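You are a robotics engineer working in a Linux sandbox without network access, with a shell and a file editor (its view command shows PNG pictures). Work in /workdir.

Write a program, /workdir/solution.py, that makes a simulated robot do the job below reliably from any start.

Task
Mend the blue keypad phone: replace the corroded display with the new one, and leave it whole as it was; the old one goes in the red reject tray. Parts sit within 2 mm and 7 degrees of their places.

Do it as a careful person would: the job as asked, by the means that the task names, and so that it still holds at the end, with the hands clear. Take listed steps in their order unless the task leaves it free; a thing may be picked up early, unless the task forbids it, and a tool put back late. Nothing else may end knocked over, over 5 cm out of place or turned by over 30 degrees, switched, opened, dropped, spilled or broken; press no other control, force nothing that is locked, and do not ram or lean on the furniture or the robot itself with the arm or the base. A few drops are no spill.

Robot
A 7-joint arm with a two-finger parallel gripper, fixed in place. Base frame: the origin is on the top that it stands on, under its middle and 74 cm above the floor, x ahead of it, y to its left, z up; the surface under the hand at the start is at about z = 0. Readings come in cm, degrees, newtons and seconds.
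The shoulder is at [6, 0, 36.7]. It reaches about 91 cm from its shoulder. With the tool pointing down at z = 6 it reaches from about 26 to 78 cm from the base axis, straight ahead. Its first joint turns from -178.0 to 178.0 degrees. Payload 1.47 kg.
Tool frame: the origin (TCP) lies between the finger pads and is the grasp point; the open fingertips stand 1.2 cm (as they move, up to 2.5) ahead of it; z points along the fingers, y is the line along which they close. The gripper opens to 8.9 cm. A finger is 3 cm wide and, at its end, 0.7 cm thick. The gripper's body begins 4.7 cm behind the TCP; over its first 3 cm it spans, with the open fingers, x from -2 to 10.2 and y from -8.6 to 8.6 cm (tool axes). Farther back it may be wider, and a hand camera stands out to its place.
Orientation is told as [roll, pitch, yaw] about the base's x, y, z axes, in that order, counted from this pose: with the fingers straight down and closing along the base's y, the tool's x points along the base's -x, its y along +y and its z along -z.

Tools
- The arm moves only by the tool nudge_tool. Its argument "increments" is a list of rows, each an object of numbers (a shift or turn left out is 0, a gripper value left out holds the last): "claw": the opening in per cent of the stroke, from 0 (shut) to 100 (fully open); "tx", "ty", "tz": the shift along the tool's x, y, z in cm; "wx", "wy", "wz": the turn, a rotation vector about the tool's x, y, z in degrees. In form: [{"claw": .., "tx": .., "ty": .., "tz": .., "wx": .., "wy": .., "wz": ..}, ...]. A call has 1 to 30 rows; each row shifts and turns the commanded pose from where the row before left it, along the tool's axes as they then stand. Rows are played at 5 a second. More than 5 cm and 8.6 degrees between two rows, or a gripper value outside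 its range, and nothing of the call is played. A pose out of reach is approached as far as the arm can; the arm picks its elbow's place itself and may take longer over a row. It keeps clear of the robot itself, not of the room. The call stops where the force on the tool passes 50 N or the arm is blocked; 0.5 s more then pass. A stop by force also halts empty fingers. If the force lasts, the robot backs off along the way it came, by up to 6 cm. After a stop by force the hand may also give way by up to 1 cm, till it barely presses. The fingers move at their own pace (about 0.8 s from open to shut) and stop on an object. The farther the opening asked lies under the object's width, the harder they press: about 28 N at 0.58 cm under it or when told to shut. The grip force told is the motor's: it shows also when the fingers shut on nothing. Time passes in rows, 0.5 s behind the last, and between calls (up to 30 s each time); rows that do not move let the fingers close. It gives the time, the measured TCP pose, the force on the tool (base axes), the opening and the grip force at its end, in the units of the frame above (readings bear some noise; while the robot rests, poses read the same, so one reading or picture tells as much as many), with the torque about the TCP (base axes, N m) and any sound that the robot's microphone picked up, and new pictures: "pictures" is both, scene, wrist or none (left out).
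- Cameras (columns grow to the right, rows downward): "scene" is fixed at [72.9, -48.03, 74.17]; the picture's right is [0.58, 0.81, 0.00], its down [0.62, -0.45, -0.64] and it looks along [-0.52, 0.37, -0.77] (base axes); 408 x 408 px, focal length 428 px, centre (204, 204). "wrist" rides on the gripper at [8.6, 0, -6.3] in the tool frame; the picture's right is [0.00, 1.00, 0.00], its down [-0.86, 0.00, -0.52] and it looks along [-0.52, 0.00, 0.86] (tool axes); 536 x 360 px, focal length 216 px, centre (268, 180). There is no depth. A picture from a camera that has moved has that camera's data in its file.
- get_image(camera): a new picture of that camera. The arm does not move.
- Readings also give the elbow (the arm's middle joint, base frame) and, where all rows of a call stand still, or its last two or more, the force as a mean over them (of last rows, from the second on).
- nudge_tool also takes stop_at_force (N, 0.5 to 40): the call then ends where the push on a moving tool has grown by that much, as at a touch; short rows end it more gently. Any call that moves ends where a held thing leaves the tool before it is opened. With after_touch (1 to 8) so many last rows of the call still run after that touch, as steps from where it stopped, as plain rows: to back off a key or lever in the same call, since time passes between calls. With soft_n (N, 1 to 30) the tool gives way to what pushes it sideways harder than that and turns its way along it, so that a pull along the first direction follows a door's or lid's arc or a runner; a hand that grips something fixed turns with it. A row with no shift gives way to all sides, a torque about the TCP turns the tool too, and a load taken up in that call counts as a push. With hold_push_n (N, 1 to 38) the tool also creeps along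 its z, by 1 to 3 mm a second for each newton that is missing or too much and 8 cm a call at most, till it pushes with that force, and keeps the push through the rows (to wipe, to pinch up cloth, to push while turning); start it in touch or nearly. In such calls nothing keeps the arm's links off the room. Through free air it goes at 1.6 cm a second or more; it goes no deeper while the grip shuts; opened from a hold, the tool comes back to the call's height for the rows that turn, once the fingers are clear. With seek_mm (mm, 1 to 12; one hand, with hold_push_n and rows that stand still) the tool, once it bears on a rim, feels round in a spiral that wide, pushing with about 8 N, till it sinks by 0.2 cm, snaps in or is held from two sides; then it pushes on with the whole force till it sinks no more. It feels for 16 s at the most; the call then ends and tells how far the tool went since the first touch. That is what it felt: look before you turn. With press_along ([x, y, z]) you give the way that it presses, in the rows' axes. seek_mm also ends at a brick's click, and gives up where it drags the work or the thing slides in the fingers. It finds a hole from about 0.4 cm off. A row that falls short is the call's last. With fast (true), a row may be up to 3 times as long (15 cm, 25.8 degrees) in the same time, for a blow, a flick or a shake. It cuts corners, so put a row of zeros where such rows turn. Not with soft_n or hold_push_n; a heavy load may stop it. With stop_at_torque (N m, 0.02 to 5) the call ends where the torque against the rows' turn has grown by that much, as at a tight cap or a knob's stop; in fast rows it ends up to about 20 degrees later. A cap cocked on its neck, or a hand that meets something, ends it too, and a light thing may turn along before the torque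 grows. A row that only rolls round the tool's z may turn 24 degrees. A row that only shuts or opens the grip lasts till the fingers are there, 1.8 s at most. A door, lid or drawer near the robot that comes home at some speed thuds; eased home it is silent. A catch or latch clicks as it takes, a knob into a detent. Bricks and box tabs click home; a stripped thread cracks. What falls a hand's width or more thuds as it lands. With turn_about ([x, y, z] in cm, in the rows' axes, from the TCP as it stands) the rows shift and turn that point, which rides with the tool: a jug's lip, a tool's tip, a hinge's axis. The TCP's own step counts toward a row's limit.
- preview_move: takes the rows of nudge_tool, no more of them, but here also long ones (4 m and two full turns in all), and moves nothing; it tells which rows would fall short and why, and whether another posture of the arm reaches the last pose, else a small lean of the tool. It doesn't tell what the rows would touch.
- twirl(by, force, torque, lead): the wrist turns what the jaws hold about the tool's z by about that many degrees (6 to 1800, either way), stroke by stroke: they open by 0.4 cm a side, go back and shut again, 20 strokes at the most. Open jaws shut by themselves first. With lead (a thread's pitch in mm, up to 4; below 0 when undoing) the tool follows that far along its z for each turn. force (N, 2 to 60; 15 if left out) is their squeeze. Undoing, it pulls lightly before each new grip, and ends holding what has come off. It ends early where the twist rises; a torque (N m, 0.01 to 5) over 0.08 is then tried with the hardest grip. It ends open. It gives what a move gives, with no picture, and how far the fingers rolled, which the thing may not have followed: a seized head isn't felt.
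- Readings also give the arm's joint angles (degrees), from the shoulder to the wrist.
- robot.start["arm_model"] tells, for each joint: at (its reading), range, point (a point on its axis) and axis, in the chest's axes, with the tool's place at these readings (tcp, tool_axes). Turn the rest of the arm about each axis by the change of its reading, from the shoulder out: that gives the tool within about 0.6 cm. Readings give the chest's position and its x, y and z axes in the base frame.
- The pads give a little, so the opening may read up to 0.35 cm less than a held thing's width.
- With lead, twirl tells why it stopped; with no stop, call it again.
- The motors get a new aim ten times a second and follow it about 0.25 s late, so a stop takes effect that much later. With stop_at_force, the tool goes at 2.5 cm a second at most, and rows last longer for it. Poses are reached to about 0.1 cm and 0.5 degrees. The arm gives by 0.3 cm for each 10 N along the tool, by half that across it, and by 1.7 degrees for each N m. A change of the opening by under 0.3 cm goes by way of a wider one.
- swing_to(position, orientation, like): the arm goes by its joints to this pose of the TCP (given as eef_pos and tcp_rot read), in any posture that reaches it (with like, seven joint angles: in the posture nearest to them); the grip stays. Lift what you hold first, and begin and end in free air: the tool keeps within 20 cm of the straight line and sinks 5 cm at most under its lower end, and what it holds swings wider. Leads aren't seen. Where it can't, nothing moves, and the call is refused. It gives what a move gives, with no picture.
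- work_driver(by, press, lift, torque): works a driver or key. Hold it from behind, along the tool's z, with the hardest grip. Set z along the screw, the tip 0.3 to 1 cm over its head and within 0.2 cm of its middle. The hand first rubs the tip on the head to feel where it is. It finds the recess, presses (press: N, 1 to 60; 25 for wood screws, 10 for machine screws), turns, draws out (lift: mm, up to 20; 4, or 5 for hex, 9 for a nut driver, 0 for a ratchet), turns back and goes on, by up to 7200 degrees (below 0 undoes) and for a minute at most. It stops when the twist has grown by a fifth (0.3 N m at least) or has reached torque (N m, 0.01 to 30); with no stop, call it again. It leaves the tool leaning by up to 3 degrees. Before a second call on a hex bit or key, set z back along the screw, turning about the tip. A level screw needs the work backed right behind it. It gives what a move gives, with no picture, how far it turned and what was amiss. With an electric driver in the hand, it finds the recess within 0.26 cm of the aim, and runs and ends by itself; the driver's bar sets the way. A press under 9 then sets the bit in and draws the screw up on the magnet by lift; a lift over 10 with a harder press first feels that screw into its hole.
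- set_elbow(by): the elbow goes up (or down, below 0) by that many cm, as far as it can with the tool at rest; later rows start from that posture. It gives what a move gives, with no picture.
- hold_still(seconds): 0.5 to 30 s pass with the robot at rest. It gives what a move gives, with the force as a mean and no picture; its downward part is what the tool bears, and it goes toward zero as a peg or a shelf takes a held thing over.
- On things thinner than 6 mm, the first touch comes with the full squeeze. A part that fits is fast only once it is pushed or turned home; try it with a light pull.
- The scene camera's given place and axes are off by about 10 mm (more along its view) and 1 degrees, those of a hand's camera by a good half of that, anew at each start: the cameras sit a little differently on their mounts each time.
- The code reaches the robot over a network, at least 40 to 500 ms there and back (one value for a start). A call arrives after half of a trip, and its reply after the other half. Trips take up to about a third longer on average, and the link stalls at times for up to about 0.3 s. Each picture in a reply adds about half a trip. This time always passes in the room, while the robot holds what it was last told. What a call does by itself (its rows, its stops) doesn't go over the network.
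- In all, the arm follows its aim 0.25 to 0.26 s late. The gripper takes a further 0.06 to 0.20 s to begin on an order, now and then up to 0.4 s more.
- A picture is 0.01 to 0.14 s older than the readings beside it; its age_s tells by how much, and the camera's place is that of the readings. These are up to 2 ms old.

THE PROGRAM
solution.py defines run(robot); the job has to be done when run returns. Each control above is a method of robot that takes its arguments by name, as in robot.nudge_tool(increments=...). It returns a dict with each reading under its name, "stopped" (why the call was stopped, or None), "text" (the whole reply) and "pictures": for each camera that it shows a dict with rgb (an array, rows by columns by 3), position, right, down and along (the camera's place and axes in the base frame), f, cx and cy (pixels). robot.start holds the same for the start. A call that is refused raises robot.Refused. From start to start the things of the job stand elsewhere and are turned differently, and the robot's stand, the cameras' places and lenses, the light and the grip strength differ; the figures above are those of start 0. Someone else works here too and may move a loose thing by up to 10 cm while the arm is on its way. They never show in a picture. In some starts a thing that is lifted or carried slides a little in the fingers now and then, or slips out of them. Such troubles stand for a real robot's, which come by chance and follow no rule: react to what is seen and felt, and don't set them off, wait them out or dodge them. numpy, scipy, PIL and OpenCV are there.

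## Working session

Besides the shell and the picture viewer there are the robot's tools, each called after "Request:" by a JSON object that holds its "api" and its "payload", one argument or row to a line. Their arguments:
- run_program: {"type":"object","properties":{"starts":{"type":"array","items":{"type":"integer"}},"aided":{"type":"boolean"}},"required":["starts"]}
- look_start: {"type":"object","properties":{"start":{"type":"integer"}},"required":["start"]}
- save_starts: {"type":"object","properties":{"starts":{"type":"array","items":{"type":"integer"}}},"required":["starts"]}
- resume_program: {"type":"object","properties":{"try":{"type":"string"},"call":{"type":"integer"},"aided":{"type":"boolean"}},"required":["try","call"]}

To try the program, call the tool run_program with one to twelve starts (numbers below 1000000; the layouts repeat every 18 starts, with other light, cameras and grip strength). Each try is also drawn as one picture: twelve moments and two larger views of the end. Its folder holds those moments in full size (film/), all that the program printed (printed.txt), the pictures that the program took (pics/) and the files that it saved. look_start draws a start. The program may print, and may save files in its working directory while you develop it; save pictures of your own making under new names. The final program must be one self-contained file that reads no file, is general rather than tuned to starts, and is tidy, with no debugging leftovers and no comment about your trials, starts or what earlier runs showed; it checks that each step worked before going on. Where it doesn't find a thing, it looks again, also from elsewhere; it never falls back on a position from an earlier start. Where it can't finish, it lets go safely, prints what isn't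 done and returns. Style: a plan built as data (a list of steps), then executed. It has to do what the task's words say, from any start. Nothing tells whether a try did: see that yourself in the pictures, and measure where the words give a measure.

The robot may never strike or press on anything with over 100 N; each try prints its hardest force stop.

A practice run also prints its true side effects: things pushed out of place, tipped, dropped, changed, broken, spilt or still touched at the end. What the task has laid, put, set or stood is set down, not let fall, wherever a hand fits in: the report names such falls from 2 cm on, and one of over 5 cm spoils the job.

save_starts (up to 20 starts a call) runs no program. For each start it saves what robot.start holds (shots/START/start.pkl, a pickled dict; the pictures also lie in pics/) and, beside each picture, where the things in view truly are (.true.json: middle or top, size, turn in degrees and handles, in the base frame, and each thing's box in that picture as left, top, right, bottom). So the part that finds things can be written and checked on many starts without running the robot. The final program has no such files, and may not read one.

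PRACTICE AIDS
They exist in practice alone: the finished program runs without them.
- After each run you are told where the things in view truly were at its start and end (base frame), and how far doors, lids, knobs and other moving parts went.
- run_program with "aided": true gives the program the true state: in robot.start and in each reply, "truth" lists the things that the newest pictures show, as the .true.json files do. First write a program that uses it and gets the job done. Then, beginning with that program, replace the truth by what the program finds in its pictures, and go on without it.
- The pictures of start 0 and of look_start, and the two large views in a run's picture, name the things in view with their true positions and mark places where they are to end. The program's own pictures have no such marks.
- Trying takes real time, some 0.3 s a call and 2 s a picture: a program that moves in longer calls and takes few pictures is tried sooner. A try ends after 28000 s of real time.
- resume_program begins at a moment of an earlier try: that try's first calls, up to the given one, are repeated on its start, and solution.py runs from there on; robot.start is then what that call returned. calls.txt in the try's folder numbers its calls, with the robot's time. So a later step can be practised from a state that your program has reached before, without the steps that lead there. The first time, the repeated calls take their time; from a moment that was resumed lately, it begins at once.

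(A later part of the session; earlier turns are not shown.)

Request:
{"api": "run_program", "payload": {
  "starts": [400,401,402,403,404,405,406,407,408,409,410,411]
}}

```text
start 400: the simulator could not run this start; take another

start 401: the program ran to its end; ended at 336 s after 306 calls; force stops 0; side effects: none; picture: runs/086_start401/film.png
truly, at the start (base frame, cm): new display middle [-5.2, -16.7, 1.6], turned 108.0 degrees; grey inner housing middle [10.6, -24.7, 2.7], turned 135.0 degrees; blue battery cover middle [10.6, -24.7, 3.7], turned 135.0 degrees; tray top [26.2, -40.6, 0.4], turned 173.0 degrees; red reject tray middle [26.2, -40.6, 1.0], turned 173.0 degrees; door lever middle [80.1, -43.2, 28.1], turned to -0.0 degrees (shut 0.0, open 40.0)
truly, at the end (base frame, cm): phone fascia middle [10.6, -24.7, 2.2], turned 135.0 degrees; grey inner housing middle [10.6, -24.7, 2.7], turned 135.0 degrees; blue battery cover middle [10.6, -24.7, 3.7], turned 135.0 degrees; corroded display middle [26.0, -40.6, 0.7], turned 143.0 degrees; tray top [26.2, -40.6, 0.4], turned 173.0 degrees; leaflet middle [-3.4, -41.3, 13.3], turned 136.0 degrees; small parts board middle [-5.2, -16.7, 0.7], turned 108.0 degrees; red reject tray middle [26.2, -40.6, 1.0], turned 173.0 degrees
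truly, parts that move: door lever turns from 0 (shut) to 40 (open) degrees: -0 at the start, -0 to -0 on the way, -0 at the end
Done: find the phone.
Done: measure the phone and the room around it.
Done: find the new display.
Done: find the reject tray.
Done: take off the battery cover.
Done: take out the inner housing.
Done: lift out the circuit board.
Done: put the corroded display in the reject tray.
Done: seat the new display.
Done: put the circuit board back on its pins.
Done: see that the speaker lies in its ring.
Done: snap the inner housing back.
Done: see that the battery lies in its bay.
Done: snap the battery cover back.
Done: move the hand clear.

start 402: the program ran to its end; ended at 406 s after 320 calls; force stops 0; side effects: none; picture: runs/086_start402/film.png
truly, at the start (base frame, cm): new display middle [20.7, -2.5, 1.6], turned -123.0 degrees; phone fascia middle [24.7, 10.6, 2.2], turned -135.0 degrees; grey inner housing middle [24.7, 10.6, 2.7], turned -135.0 degrees; blue battery cover middle [24.7, 10.6, 3.7], turned -135.0 degrees; tray top [37.9, 19.9, 0.4], turned -143.0 degrees; red reject tray middle [37.9, 19.9, 1.0], turned -143.0 degrees
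truly, at the end (base frame, cm): phone fascia middle [24.7, 10.6, 2.2], turned -135.0 degrees; grey inner housing middle [24.7, 10.6, 2.7], turned -135.0 degrees; blue battery cover middle [24.7, 10.6, 3.7], turned -135.0 degrees; corroded display middle [38.0, 19.8, 0.7], turned -143.0 degrees; tray top [37.9, 20.0, 0.4], turned -143.0 degrees; red reject tray middle [37.9, 20.0, 1.0], turned -143.0 degrees; leaflet middle [40.6, -5.2, 13.3], turned -135.0 degrees; small parts board middle [20.7, -2.5, 0.7], turned -123.0 degrees
Done: find the phone.
Done: measure the phone and the room around it.
Done: find the new display.
Done: find the reject tray.
Done: take off the battery cover.
Done: take out the inner housing.
Done: lift out the circuit board.
Done: put the corroded display in the reject tray.
Done: seat the new display.
Done: put the circuit board back on its pins.
Done: see that the speaker lies in its ring.
Done: snap the inner housing back.
Done: see that the battery lies in its bay.
Done: snap the battery cover back.
Done: move the hand clear.

start 403: the program ran to its end; ended at 486 s after 535 calls; force stops 0; side effects: none; picture: runs/086_start403/film.png
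truly, at the start (base frame, cm): new display middle [-2.7, -19.6, 1.6], turned 163.0 degrees; grey inner housing middle [10.6, -24.7, 2.7], turned 135.0 degrees; blue battery cover middle [10.6, -24.7, 3.7], turned 135.0 degrees; tray top [27.5, -44.9, 0.4], turned 123.0 degrees; red reject tray middle [27.5, -44.9, 1.0], turned 123.0 degrees; leaflet middle [0.2, -44.7, 13.3], turned 135.0 degrees
truly, at the end (base frame, cm): phone fascia middle [10.6, -24.7, 2.2], turned 135.0 degrees; grey inner housing middle [10.6, -24.7, 2.7], turned 135.0 degrees; blue battery cover middle [10.6, -24.7, 3.7], turned 135.0 degrees; corroded display middle [27.6, -44.7, 0.7], turned 123.0 degrees; tray top [27.5, -44.9, 0.4], turned 123.0 degrees; leaflet middle [0.2, -44.7, 13.3], turned 135.0 degrees; small parts board middle [-2.7, -19.6, 0.7], turned 163.0 degrees; red reject tray middle [27.5, -44.9, 1.0], turned 123.0 degrees
Done: find the phone.
Done: measure the phone and the room around it.
Done: find the new display.
Done: find the reject tray.
Done: take off the battery cover.
Done: take out the inner housing.
Done: lift out the circuit board.
Done: put the corroded display in the reject tray.
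Trying again: the fingers did not get down beside the new display.
Trying again: the fingers did not get down beside the new display.
Done: seat the new display.
Done: put the circuit board back on its pins.
Done: see that the speaker lies in its ring.
Done: snap the inner housing back.
Done: see that the battery lies in its bay.
Done: snap the battery cover back.
Done: move the hand clear.

start 404: the program ran to its end; ended at 519 s after 381 calls; force stops 0; side effects: none; picture: runs/086_start404/film.png
truly, at the start (base frame, cm): new display middle [6.2, -16.9, 1.6], turned 99.0 degrees; blue battery cover middle [17.7, -24.7, 3.7], turned 135.0 degrees; tray top [28.2, -39.6, 0.4], turned 120.0 degrees; red reject tray middle [28.2, -39.6, 1.0], turned 120.0 degrees; leaflet middle [3.2, -41.7, 13.3], turned 134.0 degrees; small parts board middle [6.2, -16.9, 0.7], turned 99.0 degrees
truly, at the end (base frame, cm): grey inner housing middle [17.7, -24.7, 2.7], turned 135.0 degrees; blue battery cover middle [17.7, -24.7, 3.7], turned 135.0 degrees; corroded display middle [28.2, -39.4, 0.7], turned 120.0 degrees; tray top [28.3, -39.6, 0.4], turned 120.0 degrees; small parts board middle [6.2, -17.0, 0.7], turned 99.0 degrees; leaflet middle [3.2, -41.7, 13.3], turned 134.0 degrees; red reject tray middle [28.3, -39.6, 1.0], turned 120.0 degrees
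Done: find the phone.
Done: measure the phone and the room around it.
Done: find the new display.
Done: find the reject tray.
Done: take off the battery cover.
Trying again: the part slipped out of the fingers.
Done: take out the inner housing.
Done: lift out the circuit board.
Done: put the corroded display in the reject tray.
Done: seat the new display.
Done: put the circuit board back on its pins.
Done: see that the speaker lies in its ring.
Done: snap the inner housing back.
Done: see that the battery lies in its bay.
Done: snap the battery cover back.
Done: move the hand clear.

start 405: the program ran to its end; ended at 495 s after 434 calls; force stops 0; side effects: none; picture: runs/086_start405/film.png
truly, at the start (base frame, cm): new display middle [24.3, -4.7, 1.6], turned -125.0 degrees; phone fascia middle [24.7, 17.7, 2.2], turned -135.0 degrees; grey inner housing middle [24.7, 17.7, 2.7], turned -135.0 degrees; blue battery cover middle [24.7, 17.7, 3.7], turned -135.0 degrees; tray top [34.0, 34.5, 0.4], turned -135.0 degrees; leaflet middle [48.8, 11.6, 13.3], turned -134.0 degrees; red reject tray middle [34.0, 34.5, 1.0], turned -135.0 degrees
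truly, at the end (base frame, cm): phone fascia middle [24.7, 17.7, 2.2], turned -135.0 degrees; grey inner housing middle [24.7, 17.7, 2.7], turned -135.0 degrees; blue battery cover middle [24.7, 17.7, 3.7], turned -135.0 degrees; corroded display middle [34.0, 34.5, 0.7], turned -135.0 degrees; tray top [34.0, 34.5, 0.4], turned -135.0 degrees; red reject tray middle [34.0, 34.5, 1.0], turned -135.0 degrees; leaflet middle [48.8, 11.6, 13.3], turned -134.0 degrees; small parts board middle [24.3, -4.7, 0.7], turned -125.0 degrees
Done: find the phone.
Done: measure the phone and the room around it.
Done: find the new display.
Done: find the reject tray.
Done: take off the battery cover.
Done: take out the inner housing.
Done: lift out the circuit board.
Done: put the corroded display in the reject tray.
Done: seat the new display.
Done: put the circuit board back on its pins.
Done: see that the speaker lies in its ring.
Done: snap the inner housing back.
Done: see that the battery lies in its bay.
Done: snap the battery cover back.
Done: move the hand clear.

start 406: the program ran to its end; ended at 436 s after 369 calls; force stops 0; side effects: none; picture: runs/086_start406/film.png
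truly, at the start (base frame, cm): new display middle [18.1, 2.0, 1.6], turned -104.0 degrees; phone fascia middle [24.7, 17.7, 2.2], turned -135.0 degrees; grey inner housing middle [24.7, 17.7, 2.7], turned -135.0 degrees; blue battery cover middle [24.7, 17.7, 3.7], turned -135.0 degrees; tray top [37.7, 37.7, 0.4], turned -112.0 degrees; red reject tray middle [37.7, 37.7, 1.0], turned -112.0 degrees
truly, at the end (base frame, cm): grey inner housing middle [24.7, 17.7, 2.7], turned -135.0 degrees; blue battery cover middle [24.7, 17.7, 3.7], turned -135.0 degrees; corroded display middle [37.8, 37.7, 0.7], turned -142.0 degrees; tray top [37.7, 37.7, 0.4], turned -112.0 degrees; leaflet middle [40.6, 1.9, 13.3], turned -135.0 degrees; small parts board middle [18.1, 2.0, 0.7], turned -104.0 degrees; red reject tray middle [37.7, 37.7, 1.0], turned -112.0 degrees
Done: find the phone.
Done: measure the phone and the room around it.
Done: find the new display.
Done: find the reject tray.
Done: take off the battery cover.
Done: take out the inner housing.
Done: lift out the circuit board.
Done: put the corroded display in the reject tray.
Done: seat the new display.
Done: put the circuit board back on its pins.
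Done: see that the speaker lies in its ring.
Done: snap the inner housing back.
Done: see that the battery lies in its bay.
Done: snap the battery cover back.
Done: move the hand clear.

start 407: the program ran to its end; ended at 321 s after 288 calls; force stops 0; side effects: none; picture: runs/086_start407/film.png
truly, at the start (base frame, cm): new display middle [12.7, -55.8, 1.6], turned -54.0 degrees; phone fascia middle [10.0, -35.0, 2.2], turned -90.0 degrees; grey inner housing middle [10.0, -35.0, 2.7], turned -90.0 degrees; blue battery cover middle [10.0, -35.0, 3.7], turned -90.0 degrees; tray top [12.3, -18.6, 0.4], turned -115.0 degrees; small parts board middle [12.7, -55.8, 0.7], turned -54.0 degrees; leaflet middle [32.2, -36.1, 13.3], turned -90.0 degrees; red reject tray middle [12.3, -18.6, 1.0], turned -115.0 degrees
truly, at the end (base frame, cm): phone fascia middle [10.0, -35.0, 2.2], turned -90.0 degrees; grey inner housing middle [10.0, -35.0, 2.7], turned -90.0 degrees; blue battery cover middle [10.0, -35.0, 3.7], turned -90.0 degrees; corroded display middle [12.6, -22.4, 0.7], turned -116.0 degrees; tray top [12.4, -18.7, 0.4], turned -115.0 degrees; leaflet middle [32.2, -36.1, 13.3], turned -90.0 degrees; red reject tray middle [12.4, -18.7, 1.0], turned -115.0 degrees; small parts board middle [12.7, -55.8, 0.7], turned -54.0 degrees
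Done: find the phone.
Done: measure the phone and the room around it.
Done: find the new display.
Done: find the reject tray.
Done: take off the battery cover.
Done: take out the inner housing.
Done: lift out the circuit board.
Trying again: the part slipped out of the fingers.
Done: put the corroded display in the reject tray.
Done: seat the new display.
Done: put the circuit board back on its pins.
Done: see that the speaker lies in its ring.
Done: snap the inner housing back.
Done: see that the battery lies in its bay.
Done: snap the battery cover back.
Done: move the hand clear.

start 408: the program ran to its end; ended at 384 s after 286 calls; force stops 0; side effects: none; picture: runs/086_start408/film.png
truly, at the start (base frame, cm): new display middle [1.6, -18.1, 1.6], turned 111.0 degrees; phone fascia middle [17.7, -24.7, 2.2], turned 135.0 degrees; grey inner housing middle [17.7, -24.7, 2.7], turned 135.0 degrees; blue battery cover middle [17.7, -24.7, 3.7], turned 135.0 degrees; tray top [34.8, -41.6, 0.4], turned 99.0 degrees; leaflet middle [1.0, -39.5, 13.3], turned 135.0 degrees; red reject tray middle [34.8, -41.6, 1.0], turned 99.0 degrees; small parts board middle [1.6, -18.1, 0.7], turned 111.0 degrees
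truly, at the end (base frame, cm): phone fascia middle [17.7, -24.7, 2.2], turned 135.0 degrees; grey inner housing middle [17.7, -24.7, 2.7], turned 135.0 degrees; blue battery cover middle [17.7, -24.7, 3.7], turned 135.0 degrees; corroded display middle [35.0, -41.5, 0.7], turned 129.0 degrees; tray top [34.8, -41.7, 0.4], turned 99.0 degrees; leaflet middle [1.0, -39.5, 13.3], turned 135.0 degrees; small parts board middle [1.6, -18.1, 0.7], turned 111.0 degrees; red reject tray middle [34.8, -41.7, 1.0], turned 99.0 degrees
Done: find the phone.
Done: measure the phone and the room around it.
Done: find the new display.
Done: find the reject tray.
Done: take off the battery cover.
Done: take out the inner housing.
Done: lift out the circuit board.
Done: put the corroded display in the reject tray.
Done: seat the new display.
Done: put the circuit board back on its pins.
Done: see that the speaker lies in its ring.
Done: snap the inner housing back.
Done: see that the battery lies in its bay.
Done: snap the battery cover back.
Done: move the hand clear.

start 409: the program ran to its end; ended at 417 s after 352 calls; force stops 0; side effects: none; picture: runs/086_start409/film.png
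truly, at the start (base frame, cm): new display middle [4.8, -19.1, 1.6], turned 122.0 degrees; grey inner housing middle [17.7, -24.7, 2.7], turned 135.0 degrees; blue battery cover middle [17.7, -24.7, 3.7], turned 135.0 degrees; tray top [32.3, -38.6, 0.4], turned 135.0 degrees; red reject tray middle [32.3, -38.6, 1.0], turned 135.0 degrees
truly, at the end (base frame, cm): grey inner housing middle [17.7, -24.7, 2.7], turned 135.0 degrees; blue battery cover middle [17.7, -24.7, 3.7], turned 135.0 degrees; corroded display middle [32.1, -38.8, 0.7], turned 136.0 degrees; tray top [32.3, -38.7, 0.4], turned 135.0 degrees; small parts board middle [4.8, -19.1, 0.7], turned 122.0 degrees; leaflet middle [5.8, -43.7, 13.3], turned 134.0 degrees; red reject tray middle [32.3, -38.7, 1.0], turned 135.0 degrees
Done: find the phone.
Done: measure the phone and the room around it.
Done: find the new display.
Done: find the reject tray.
Done: take off the battery cover.
Done: take out the inner housing.
Done: lift out the circuit board.
Done: put the corroded display in the reject tray.
Done: seat the new display.
Done: put the circuit board back on its pins.
Done: see that the speaker lies in its ring.
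Done: snap the inner housing back.
Done: see that the battery lies in its bay.
Done: snap the battery cover back.
Done: move the hand clear.

start 410: the program ran to its end; ended at 355 s after 311 calls; force stops 0; side effects: none; picture: runs/086_start410/film.png
truly, at the start (base frame, cm): blue battery cover middle [14.1, -28.3, 3.7], turned 135.0 degrees; tray top [35.2, -40.3, 0.4], turned 144.0 degrees; red reject tray middle [35.2, -40.3, 1.0], turned 144.0 degrees
truly, at the end (base frame, cm): grey inner housing middle [14.1, -28.3, 2.7], turned 135.0 degrees; blue battery cover middle [14.1, -28.3, 3.7], turned 135.0 degrees; corroded display middle [35.2, -40.4, 0.7], turned 143.0 degrees; tray top [35.2, -40.3, 0.4], turned 144.0 degrees; small parts board middle [3.0, -18.2, 0.7], turned 104.0 degrees; leaflet middle [-4.0, -41.7, 13.3], turned 136.0 degrees; red reject tray middle [35.2, -40.3, 1.0], turned 144.0 degrees
Done: find the phone.
Done: measure the phone and the room around it.
Done: find the new display.
Done: find the reject tray.
Done: take off the battery cover.
Done: take out the inner housing.
Done: lift out the circuit board.
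Done: put the corroded display in the reject tray.
Done: seat the new display.
Done: put the circuit board back on its pins.
Done: see that the speaker lies in its ring.
Done: snap the inner housing back.
Done: see that the battery lies in its bay.
Done: snap the battery cover back.
Done: move the hand clear.

start 411: the program ran to its end; ended at 385 s after 311 calls; force stops 0; side effects: none; picture: runs/086_start411/film.png
truly, at the start (base frame, cm): new display middle [1.2, -18.1, 1.6], turned 132.0 degrees; phone fascia middle [17.7, -24.7, 2.2], turned 135.0 degrees; grey inner housing middle [17.7, -24.7, 2.7], turned 135.0 degrees; blue battery cover middle [17.7, -24.7, 3.7], turned 135.0 degrees; tray top [36.6, -41.1, 0.4], turned 151.0 degrees; leaflet middle [1.9, -40.4, 13.3], turned 135.0 degrees; red reject tray middle [36.6, -41.1, 1.0], turned 151.0 degrees
truly, at the end (base frame, cm): phone fascia middle [17.7, -24.7, 2.2], turned 135.0 degrees; grey inner housing middle [17.7, -24.7, 2.7], turned 135.0 degrees; blue battery cover middle [17.7, -24.7, 3.7], turned 135.0 degrees; corroded display middle [36.5, -41.2, 0.7], turned 120.0 degrees; tray top [36.6, -41.1, 0.4], turned 151.0 degrees; leaflet middle [1.9, -40.4, 13.3], turned 135.0 degrees; small parts board middle [1.2, -18.1, 0.7], turned 132.0 degrees; red reject tray middle [36.6, -41.1, 1.0], turned 151.0 degrees
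Done: find the phone.
Done: measure the phone and the room around it.
Done: find the new display.
Done: find the reject tray.
Done: take off the battery cover.
Done: take out the inner housing.
Done: lift out the circuit board.
Done: put the corroded display in the reject tray.
Done: seat the new display.
Done: put the circuit board back on its pins.
Done: see that the speaker lies in its ring.
Done: snap the inner housing back.
Done: see that the battery lies in its bay.
Done: snap the battery cover back.
Done: move the hand clear.
```

```bash
cd /workdir && sed -n 620,1080p solution.py
```

```text
    """Length of the way between polar stations, with four degrees counting as a centimetre."""
    change = second - first
    arc = np.radians(change[..., 0]) * np.maximum(first[..., 1], second[..., 1])
    turn = np.linalg.norm(change[..., 3:] + change[..., :1] * [0, 0, 1], axis=-1)
    return np.maximum(np.hypot(arc, np.hypot(change[..., 1], change[..., 2])), turn / 4)


def steps(first, second):
    """Closely spaced stations that lead from the first one to the second."""
    return np.linspace(first, second, int(1.25 * effort(first, second)) + 2)[1:]


def legs(stations):
    return [from_polar(steps(*ends)) for ends in zip(stations, stations[1:]) if effort(*ends) > 0.01]


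def plain_routes(first, last, rise):
    """Routes between two stations: the direct one first, then higher and farther from the base."""
    routes = {}
    for lift, radius in itertools.product((-50, 0, rise / 2, rise), (0, 20, 23, 27, 33)):
        level = max(first[2], last[2]) + lift
        out, back = (np.r_[end[0], max(end[1], radius), max(end[2], level), end[3:]] for end in (first, last))
        for turn in ([], [np.r_[out[:3], back[3:]]], [np.r_[back[:3], out[3:]]]):
            stations = np.array([first, out, *turn, back, last])
            routes[stations.tobytes()] = stations
    return sorted(routes.values(), key=lambda route: effort(route[:-1], route[1:]).sum() + 3 * route[:, 2].max())


def winding_route(first, last, rise, is_free):
    """A route through a narrow place, or None: trees grow at random from both ends until they meet."""
    low = np.minimum(first, last) - [20, 6, 0, 12, 12, 120]
    high = np.maximum(first, last) + [20, 8, rise, 12, 12, 120]
    trees, stride = ([[first]], [[last]]), [10, 2, 1 + rise / 4, 8, 8, 30]

    def grow(tree, aim):
        branch = tree[np.argmin(effort(np.array([branch[-1] for branch in tree]), aim))]
        stations = steps(branch[-1], aim)
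        count = np.argmin([*is_free(stations), False])
        if count:
            tree.append([*branch, stations[count - 1]])
        return count > 0, count == len(stations)

    for turn in range(500):
        own, other = trees if turn % 2 else trees[::-1]
        scatter = RANDOM.normal(size=(12, 6)) * stride * RANDOM.choice((1, 1, 5))
        aims = np.clip(own[RANDOM.integers(len(own))][-1] + scatter, low, high)
        if grow(own, aims[np.argmax(is_free(aims))])[0] and grow(other, own[-1][-1])[1]:
            route, rest = [first], trees[0][-1][1:] + trees[1][-1][-2::-1]
            while rest:
                skip = max(i for i, stop in enumerate(rest) if i == 0 or is_free(steps(route[-1], stop)).all())
                route, rest = route + [rest[skip]], rest[skip + 1:]
            return route
    return None


def line(start, goal, step):
    """Evenly spaced poses on the straight line from start to goal."""
    change = offset(start, goal)
    count = int(max(np.linalg.norm(change[:3]) / step, np.linalg.norm(change[3:]) / 4)) + 1
    return start @ twist(np.outer(np.arange(1, count + 1) / count, change))


def thinned(start, frames, step, turn):
    """As few of the frames as keep every step and turn within these limits."""
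    kept = [start]
    for frame, following in zip(frames, frames[1:]):
        change = offset(kept[-1], following)
        if np.linalg.norm(change[:3]) > step or np.linalg.norm(change[3:]) > turn:
            kept.append(frame)
    return kept[1:] + [frames[-1]]


# ---------------------------------------------------------------- the robot

class Arm:
    """The robot's controls in terms of poses, with its latest readings."""

    def __init__(self, robot):
        self.robot = robot
        self.wrist, self.scene = Camera(), Camera()
        self.latches = 0
        self.read(robot.start)

    def listen(self, reply):
        """Keep count of the latches: one that takes snaps, one that lets go pops."""
        self.latches += sum(row.count("snap") - row.count("pop")
                            for row in reply["text"].splitlines() if row.startswith("heard"))
        return reply

    def read(self, reply):
        turn = Rotation.from_euler("xyz", reply["tcp_rot"], degrees=True).as_rotvec(degrees=True)
        self.pose = twist(np.r_[reply["eef_pos"], turn]) @ pose(pitch=180)
        self.width, self.joints, self.elbow_height = reply["width"], np.array(reply["joint angles"]), reply["elbow"][2]
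        self.listen(reply)

    def rows(self, frames):
        return [dict(zip(("tx", "ty", "tz", "wx", "wy", "wz"), map(float, offset(before, after))))
                for before, after in zip([self.pose, *frames], frames)]

    def play(self, rows, **options):
        """Play rows; tells whether they were stopped."""
        for first in range(0, len(rows), 30):
            reply = self.robot.nudge_tool(increments=rows[first:first + 30], **options)
            self.read(reply)
            if reply["stopped"]:
                if "left the tool" in reply["stopped"]:
                    raise Slip("the part slipped out of the fingers")
                return True
        return False

    def follow(self, frames):
        if self.play(self.rows(frames)) or distance(self.pose, frames[-1]) > 0.8:
            raise Blocked("the hand did not get where it was sent")

    def move(self, goal, step=1.0):
        self.follow(line(self.pose, goal, step))

    def drive(self, way, step):
        """Follow the legs of a route, with a short rest at each corner so that it is not cut, and the elbow high."""
        frames = [self.pose]
        for leg in way:
            frames += thinned(frames[-1], leg, step, 7.7) + [leg[-1]]
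        frames = frames[1:-1]
        while frames:
            count, elbow_before = 2 if self.is_wound() else 4, self.elbow_height
            self.follow(frames[:count])
            frames, leans_back = frames[count:], self.joints[1] < 0
            if self.elbow_height < (64 if leans_back else 52):
                self.lift_elbow()
            if self.is_strained() and self.elbow_height < elbow_before - 1:
                raise Blocked("the elbow sinks too low on the way")

    def can_drive(self, way):
        for coarseness in (1, 1.5, 2.5, 4):
            frames = [self.pose]
            for leg in way:
                frames += thinned(frames[-1], leg, 4 * coarseness, 15 * coarseness)
            if len(frames) <= 30:
                return "would fall short" not in self.listen(self.robot.preview_move(increments=self.rows(frames)))
        return False

    def feel(self, goal, direction, beyond, force=2.5):
        """Go to a pose and a little beyond, slowly at the end, until a touch; tells whether one came."""
        near, far = (pose(*(length * np.asarray(direction))) @ goal for length in (-0.5, beyond))
        if (near[:3, 3] - self.pose[:3, 3]) @ direction > 0:
            frames = [*line(self.pose, near, 0.45), *line(near, far, 0.1)]
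        else:
            frames = line(self.pose, far, 0.1)
        return self.play(self.rows(frames), stop_at_force=force)

    def reach_in(self, goal):
        """Go along the tool's axis to just the depth of a goal; tells whether a touch came first."""
        touched = self.feel(goal, goal[:3, 2], -0.1)
        for _ in range(4):
            gap = -float(offset(goal, self.pose)[2])
            if touched or not 0.03 < abs(gap) < 0.5:
                break
            touched = self.play([{"tz": gap / 2}] * 2, stop_at_force=2.5)
        return touched

    def shift(self, vector):
        """The row for a shift that is given in the base frame."""
        return dict(zip(("tx", "ty", "tz"), map(float, vector @ self.pose[:3, :3])))

    def sink(self, depth, force=2.5):
        """Go straight down in steps so small that the hand keeps its line; tells whether it touched."""
        return self.play([self.shift(0.1 * SINK)] * round(depth / 0.1), stop_at_force=force)

    def line_up(self, goal, held):
        """Dip to a goal for the held part from just above, until the part is right on it."""
        self.move(raised(goal @ inverse(held), 0.3))
        touched = self.sink(0.3)
        for _ in range(6):
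            miss = goal[:3, 3] - (self.pose @ held)[:3, 3]
            if touched or np.hypot(*miss[:2]) < 0.035:
                return
            touched = self.play([self.shift(miss * [0.6, 0.6, 1] - 0.3 * SINK)] + [self.shift(0.1 * SINK)] * 3,
                                stop_at_force=2.5)

    def is_wound(self):
        """Whether elbow or wrist have wandered far out of the arm's upright plane."""
        return np.abs(self.joints[[2, 4]]).max() > 40

    def is_strained(self):
        return self.is_wound() and self.joints[1] < 0 and self.elbow_height < 52

    def handy_first(self, frames):
        """These poses in their order, except that those come last to which the first joint may not turn far enough."""
        first_joint = self.joints[0] + polar(frames @ DOWN)[:, 0] - polar(self.pose)[0]
        return frames[np.argsort(np.abs(first_joint) > 165, kind="stable")]

    def lift_elbow(self):
        """Bring elbow and wrist nearer to the arm's plane, with the tool at rest."""
        if self.is_wound():
            self.read(self.robot.set_elbow(by=15))

    def straighten(self, goal):
        """Swing them back into it, with the tool ending at a goal; tells whether the arm could."""
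        bearing, *_, turn = polar(goal)
        angles = Rotation.from_matrix((goal @ pose(pitch=180))[:3, :3]).as_euler("xyz", degrees=True)
        with contextlib.suppress(self.robot.Refused):
            self.read(self.robot.swing_to(position=goal[:3, 3].tolist(), orientation=angles.tolist(),
                                          like=[float(bearing), 0, 0, 160, 0, 20, -float(turn)]))
        return distance(self.pose, goal) < 1 and not self.is_wound()

    def set_opening(self, width, push=0.0):
        """Open or shut the fingers, after a push of that length along them."""
        self.play([{"tz": push}] * (push > 0) + [{"claw": float(np.clip(100 * width / STROKE, 0, 100))}] * 2)

    def picture(self, name, leeway=0.0):
        reply = self.listen(self.robot.get_image(camera=name))
        return View(reply["pictures"][name], getattr(self, name), leeway)

    def mask(self, view):
        """Leave the fingers and the robot's own platform out of a view of the wrist camera."""
        view.hide(corners(PLATFORM + [-0.8, 0.8]), 2)
        for extent in fingers(self.width):
            view.hide(place(self.pose, corners(extent)), 4)
        return view

    def look(self, leeway=0.0):
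        return self.mask(self.picture("wrist", leeway))


# ---------------------------------------------------------------- the things and how to hold them

# A grip closes on "width" with the fingertips "tip" above the part's underside, at (x, y) in its frame.
# It closes across the part, or "endwise".  The hand may "lean" about the line of closing, or stand "skew" so that
# the part turns as the fingers close.  With "feel" the fingertips first touch down on what is below.
# A round part counts as turned by "spin" without having moved.
Grip = namedtuple("Grip", "width tip x y endwise lean skew feel cost spin", defaults=(0, 0, False, 0, 0, False, 0, 0))
# A grasp adds the tool's pose in the part's frame, the part's pose in the tool's once held, and the opening.
Grasp = namedtuple("Grasp", "grip frame held opening")


def long_grips(width, tips):
    return [Grip(width, tip, x, cost=abs(x) + rank) for rank, tip in enumerate(tips)
            for x in (0, -1.2, 1.2, -2.5, 2.5, -4, 4)]


def slab_grips(across, along):
    return [Grip(width, tip, x, 0, endwise, lean, skew, False,
                 endwise + abs(x) + 2 * rank + abs(skew) / 4 + (1 + abs(lean) / 15 if lean else 0))
            for width, endwise in ((across, False), (along, True))
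            for lean in (0, *range(-50, -5, 5), *range(10, 55, 5))
            for rank, tip in enumerate((-0.45, 0.08) if lean else (0.15, 0.3))
            for x in (0, -0.8, 0.8, -1.5, 1.5) for skew in (0, -8, 8)]


BOARD_GRIPS = (long_grips(4.5, (-0.35, -0.15))
               + [Grip(2.6, tip, -1.0, -0.6, feel=True, cost=cost) for tip, cost in ((0.12, 2.5), (0.22, 4))]
               + [Grip(4.5, 0.1, x, feel=True, cost=3 + rank / 4) for rank, x in enumerate((2.5, 0, -2.5, 4))]
               + [Grip(4.5, 0.05, lean=lean, feel=True, cost=5) for lean in (-20, 20)])
SPEAKER_GRIPS = [Grip(1.8, tip, cost=cost, spin=spin) for tip, cost in ((0.2, 0), (0.26, 1))
                 for spin in range(0, 360, 20)]


def grasps(grips):
    """Grasps for each grip, from either end and with a wide or narrow opening, sorted by width and opening."""
    groups = {}
    for grip, side, play in itertools.product(grips, (0, 180), (1.0, 0.5)):
        anchor = 1.5 * np.clip(grip.lean / 45, -1, 1)
        height = grip.tip + (1.5 - abs(anchor)) * np.sin(np.radians(abs(grip.lean)))
        spot = pose(yaw=90 * grip.endwise) @ pose(grip.x, grip.y, height, yaw=side)
        hand = pose(pitch=grip.lean) @ DOWN @ pose(x=-anchor, z=-fingertip(grip.width))
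        grasp = Grasp(grip._replace(cost=grip.cost + 2 * (1 - play)), spot @ pose(yaw=grip.skew + grip.spin) @ hand,
                      inverse(spot @ hand), grip.width + play + abs(grip.skew) / 30)
        groups.setdefault((grip.width, grasp.opening), []).append(grasp)
    return groups


class Seat:
    """A part's place in the phone, and how the hand camera saw it there from the tool pose that took it out.

    The part may latch there, or lie inside a rib of that height, on which the fingertips come to rest.
    An open seat allows the hand some lean.
    """

    def __init__(self, frame, latches=False, rib=-np.inf, lean=0):
        self.frame, self.latches, self.rib, self.lean = frame, latches, rib, lean
        self.seen = self.tool = None

    def suits(self, grip):
        """Whether the part can be put here when it is held this way."""
        square = not (grip.endwise or grip.skew or grip.feel)
        return square and abs(grip.lean) <= self.lean and abs(grip.x) < 0.3 * grip.width


class Thing:
    """Something on the bench: the shapes it may have, its latest pose, its seat, and where it may lie flat.

    A part that is hard to grip on the table, or in the way there, has a base: another part on which it is laid.
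    """

    def __init__(self, name, shapes, margin=0.05, grips=(), seat=None, ledges=(), base=None):
        self.name, self.shapes, self.shape, self.margin = name, shapes, shapes[0], margin
        self.grasps, self.seat, self.base = grasps(grips), seat, base
        self.ledges = [0, *ledges, *([seat.frame[2, 3]] if seat else [])]
        self.frame = None
        self.sure = self.seated = False
        self.failed_grips, self.dead_ends = [], []

    @property
    def levels(self):
        return np.array(self.ledges + ([self.base.perch()[2, 3]] if self.base else []))

    def perch(self):
        """Where another part rests on this one when it lies on the table."""
        return pose(1.8, 0, self.shape.solids[:, 2, 1].max() + 0.1)

    def resting(self, frame):
        """The level pose that a measured one stands for, if the thing lies flat on something known; else None."""
        height = self.levels[np.argmin(np.abs(self.levels - frame[2, 3]))]
        return levelled(frame, height) if abs(height - frame[2, 3]) < 0.25 and tilt(frame) < 12 else None

    def lies_flat(self):
        return self.resting(self.frame) is not None

    def may_slide(self):
        return self.frame[2, 3] == 0 or not self.lies_flat()

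    def solids(self):
        return self.frame @ self.shape.frame, self.shape.solids

    def corners(self):
        frame, extents = self.solids()
        return place(frame, np.concatenate([corners(extent) for extent in extents]))


Load = namedtuple("Load", "part grasp held")
TRAY_FLOOR, PLATE_TOP, STAND_TOP = 0.4, 0.7, 1.27
WALL = (-200, 200), (31, 60), (0, 100)  # in the frame of the phone's fixture, which is screwed to the bench
BACK = pose(z=-3.5)
CELL = 0.5
CRUISE = 2.9
SAG = 0.45  # room left under a load, whose end may droop if it slides in the fingers


class Bench:
    """Where everything is, and where there is room."""

    def __init__(self):
        window = Seat(pose(-3, 0, 2.0), rib=0.15)
        self.phone = Thing("phone", [PHONE])
        self.cover = Thing("battery cover", [COVER], grips=long_grips(5.6, (0.1, 0.4)), seat=Seat(pose(z=3.3), True))
        self.battery = Thing("battery", [BATTERY], grips=slab_grips(3.8, 5.4),
                             seat=Seat(pose(1.8, 0, 3.3), lean=15), ledges=[PLATE_TOP], base=self.cover)
        self.housing = Thing("inner housing", [HOUSING, EMPTY_HOUSING], grips=long_grips(5.4, (0.4, 0.8)),
                             seat=Seat(pose(z=1.9), True))
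        self.board = Thing("circuit board", [BOARD], grips=BOARD_GRIPS, seat=Seat(pose(z=2.5)), base=self.housing)
        self.speaker = Thing("speaker", [SPEAKER], grips=SPEAKER_GRIPS,
                             seat=Seat(pose(-3.8, 0, 2.6), rib=0.27), ledges=[PLATE_TOP])
        self.old_display = Thing("corroded display", [OLD_DISPLAY], grips=slab_grips(3.8, 4.4),
                                 seat=window, ledges=[TRAY_FLOOR])
        self.new_display = Thing("new display", [NEW_DISPLAY], grips=slab_grips(3.8, 4.4),
                                 seat=window, ledges=[STAND_TOP])
        self.stand = Thing("display stand", [STAND], margin=0.1)
        self.tray = Thing("reject tray", [TRAY], margin=0.3)
        self.leaflet = Thing("leaflet", [LEAFLET], margin=1.0)
        self.things = list(vars(self).values())
        marks = np.arange(-REACH, REACH, CELL)
        self.cells = np.dstack([*np.meshgrid(marks, marks), np.zeros((len(marks),) * 2)])
        self.table = np.zeros(self.cells.shape[:2], bool)

    def others(self, thing):
        return [other for other in self.things if other is not thing and other.frame is not None]

    def obstacles(self, skip=None, floor=0.0, margin=0.0):
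        groups = [boxes(np.eye(4), PEDESTAL, max(margin, 0.3)),
                  boxes(np.eye(4), [((-200, 200), (-200, 200), (-10, floor))])]
        groups += [] if self.phone.frame is None else [boxes(self.phone.frame, [WALL])]
        groups += [boxes(*thing.solids(), max(margin, thing.margin)) for thing in self.others(skip)]
        return Boxes(*map(np.concatenate, zip(*groups)))

    def has_room(self, tools, part, *widths):
        """For each tool pose, whether the hand can be there with its fingers at these openings."""
        hand = HAND + [extent for width in widths for extent in fingers(width)]
        return in_reach(tools) & ~collides(tools, hand, self.obstacles(part))

    def passable(self, tools, width, load):
        """For each tool pose, whether hand and load pass well clear of everything, and above all loose things."""
        blocked = collides(tools, HAND + fingers(width), self.obstacles(load and load.part, CRUISE, 0.35))
        if load:
            blocked |= collides(raised(tools @ load.held, -SAG), load.part.shape.solids,
                                self.obstacles(load.part, CRUISE - SAG, 0.35))
        return in_reach(tools) & ~blocked

    def free_grasps(self, part, frame):
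        """The grasps for which the hand has room on its way in to a part in this pose, each with its cost."""
        for (width, opening), group in part.grasps.items():
            tools = frame @ np.array([grasp.frame for grasp in group])
            free = np.flatnonzero(self.has_room(tools, part, width, opening))
            for back in (3.5, 2.2, 1.0):
                free = free[self.has_room(tools[free] @ pose(z=-back), part, opening)] if len(free) else free
            if len(free):
                bulk = HAND + [extent for extent in fingers(opening) if extent[2][1] < 0]
                tight = sum(1.0 * collides(tools[free], bulk, self.obstacles(part), gap) for gap in (0.3, 0.6, 1.0))
                costs = tight + np.abs(polar(tools[free])[:, 5]) / 60
                for grip, tool in part.failed_grips:
                    same_way = (tools[free, :3, :3] * tool[:3, :3]).sum(axis=(1, 2)) > 2.8
                    costs += 2 * same_way + 1.5 * (grip.width == width)
                yield from ((group[index].grip.cost + cost, group[index]) for index, cost in zip(free, costs))

    def ways(self, start, goal, width, load=None):
        """Free ways from start to goal, low ones first.  A hand that starts in a tight spot may work out of it."""
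        first, last = polar(start), polar(goal)

        def is_free(stations):
            free = self.passable(from_polar(stations), width, load)
            return free | ((effort(first, stations) < 3) & (np.cumsum(free) == 0) & tight_start & free.any())

        tight_start, tight_goal = ~self.passable(np.array([start, goal]), width, load)
        for rise in () if tight_goal else (1.0, 4.0, 12.0) if load else (12.0,):
            plain = (route for route in plain_routes(first, last, rise)
                     if is_free(np.concatenate([steps(*ends) for ends in zip(route, route[1:])])).all())
            yield from map(legs, itertools.islice(plain, 0, 7, 3))
            route = winding_route(first, last, rise, is_free)
            if route:
                yield legs(route)

    def over(self, tool, load, way_in=SINK):
        """The nearest pose back along the way in at which the load can be carried, or None."""
        tools = twist(np.outer(np.arange(1.0, 5, 0.1), [*-way_in, 0, 0, 0])) @ tool
        free = np.flatnonzero(self.passable(tools, load.grasp.grip.width, load))
        return tools[free[1]] if len(free) > 1 else None

    def chart(self, view):
        """Note where a view shows bare table top."""
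        pixels = view.project(self.cells.reshape(-1, 3)).reshape(*self.table.shape, 2)
        steep = np.linalg.norm(self.cells - view.frame[:3, 3], axis=2) < 2.5 * view.frame[2, 3]
        self.table |= steep & (sample(view.evidence("table", 1.0), pixels) > 0.3)

    def gaps(self, part, points, taken=()):
        """How far each of these rows of points is from the table's edge and from things other than the part."""
        free = cv2.morphologyEx(self.table.astype(np.uint8), cv2.MORPH_CLOSE, np.ones((3, 3)))
        for outline in [thing.corners() for thing in self.others(part)] + list(taken):
            cv2.fillConvexPoly(free, cv2.convexHull(np.round((outline[:, :2] + REACH) / CELL).astype(np.int32)), 0)
        return sample(CELL * cv2.distanceTransform(free, cv2.DIST_L2, 5), (points[..., :2] + REACH) / CELL + 0.5)

    def room(self, part, frames, taken=()):
        """The least gap around the part if it lay in each of these poses."""
        return self.gaps(part, place(frames, part.shape.edges[::2]), taken).min(axis=1)

    def parking(self, part, taken=()):
        """Free places on the table for a part, the best first: near, roomy and in line with the phone."""
        if part is self.housing:  # the board travels over the gap between them, and must not wedge in it
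            taken = [*taken, place(self.phone.frame, corners((PLATE.x, np.add(PLATE.y, (-2, 2)), PLATE.z)))]
        marks = np.arange(-42, 42, 1.5)
        spots = np.array(list(itertools.product(marks, marks, [0], [0], [0], (0, -35, 35, -70, 70, 90, 180))))
        frames = self.phone.frame @ twist(spots)
        room = self.room(part, frames, taken)
        detour = np.linalg.norm(frames[:, :2, 3] - part.frame[:2, 3], axis=1) + np.hypot(*spots[:, :2].T)
        bearing, radius = polar(frames @ DOWN).T[:2]
        swing, wanted = np.abs(bearing - polar(self.phone.frame @ DOWN)[0]), 1.7 + np.ptp(part.shape.edges[:, 0]) / 7
        cost = (detour / 2 + 5 * np.maximum(0, wanted - room) + np.abs(spots[:, 5]) / 5
                + np.maximum(0, 26 - radius) + np.maximum(0, swing - 35) / 3)
        for dead_end in part.dead_ends:
            cost += 15 * (np.linalg.norm(frames[:, :2, 3] - dead_end[:2, 3], axis=1) < 8)
        usable = np.flatnonzero((room > 1.5) & (radius > 22))
        return frames[usable[np.argsort(cost[usable])][:1500]]
```

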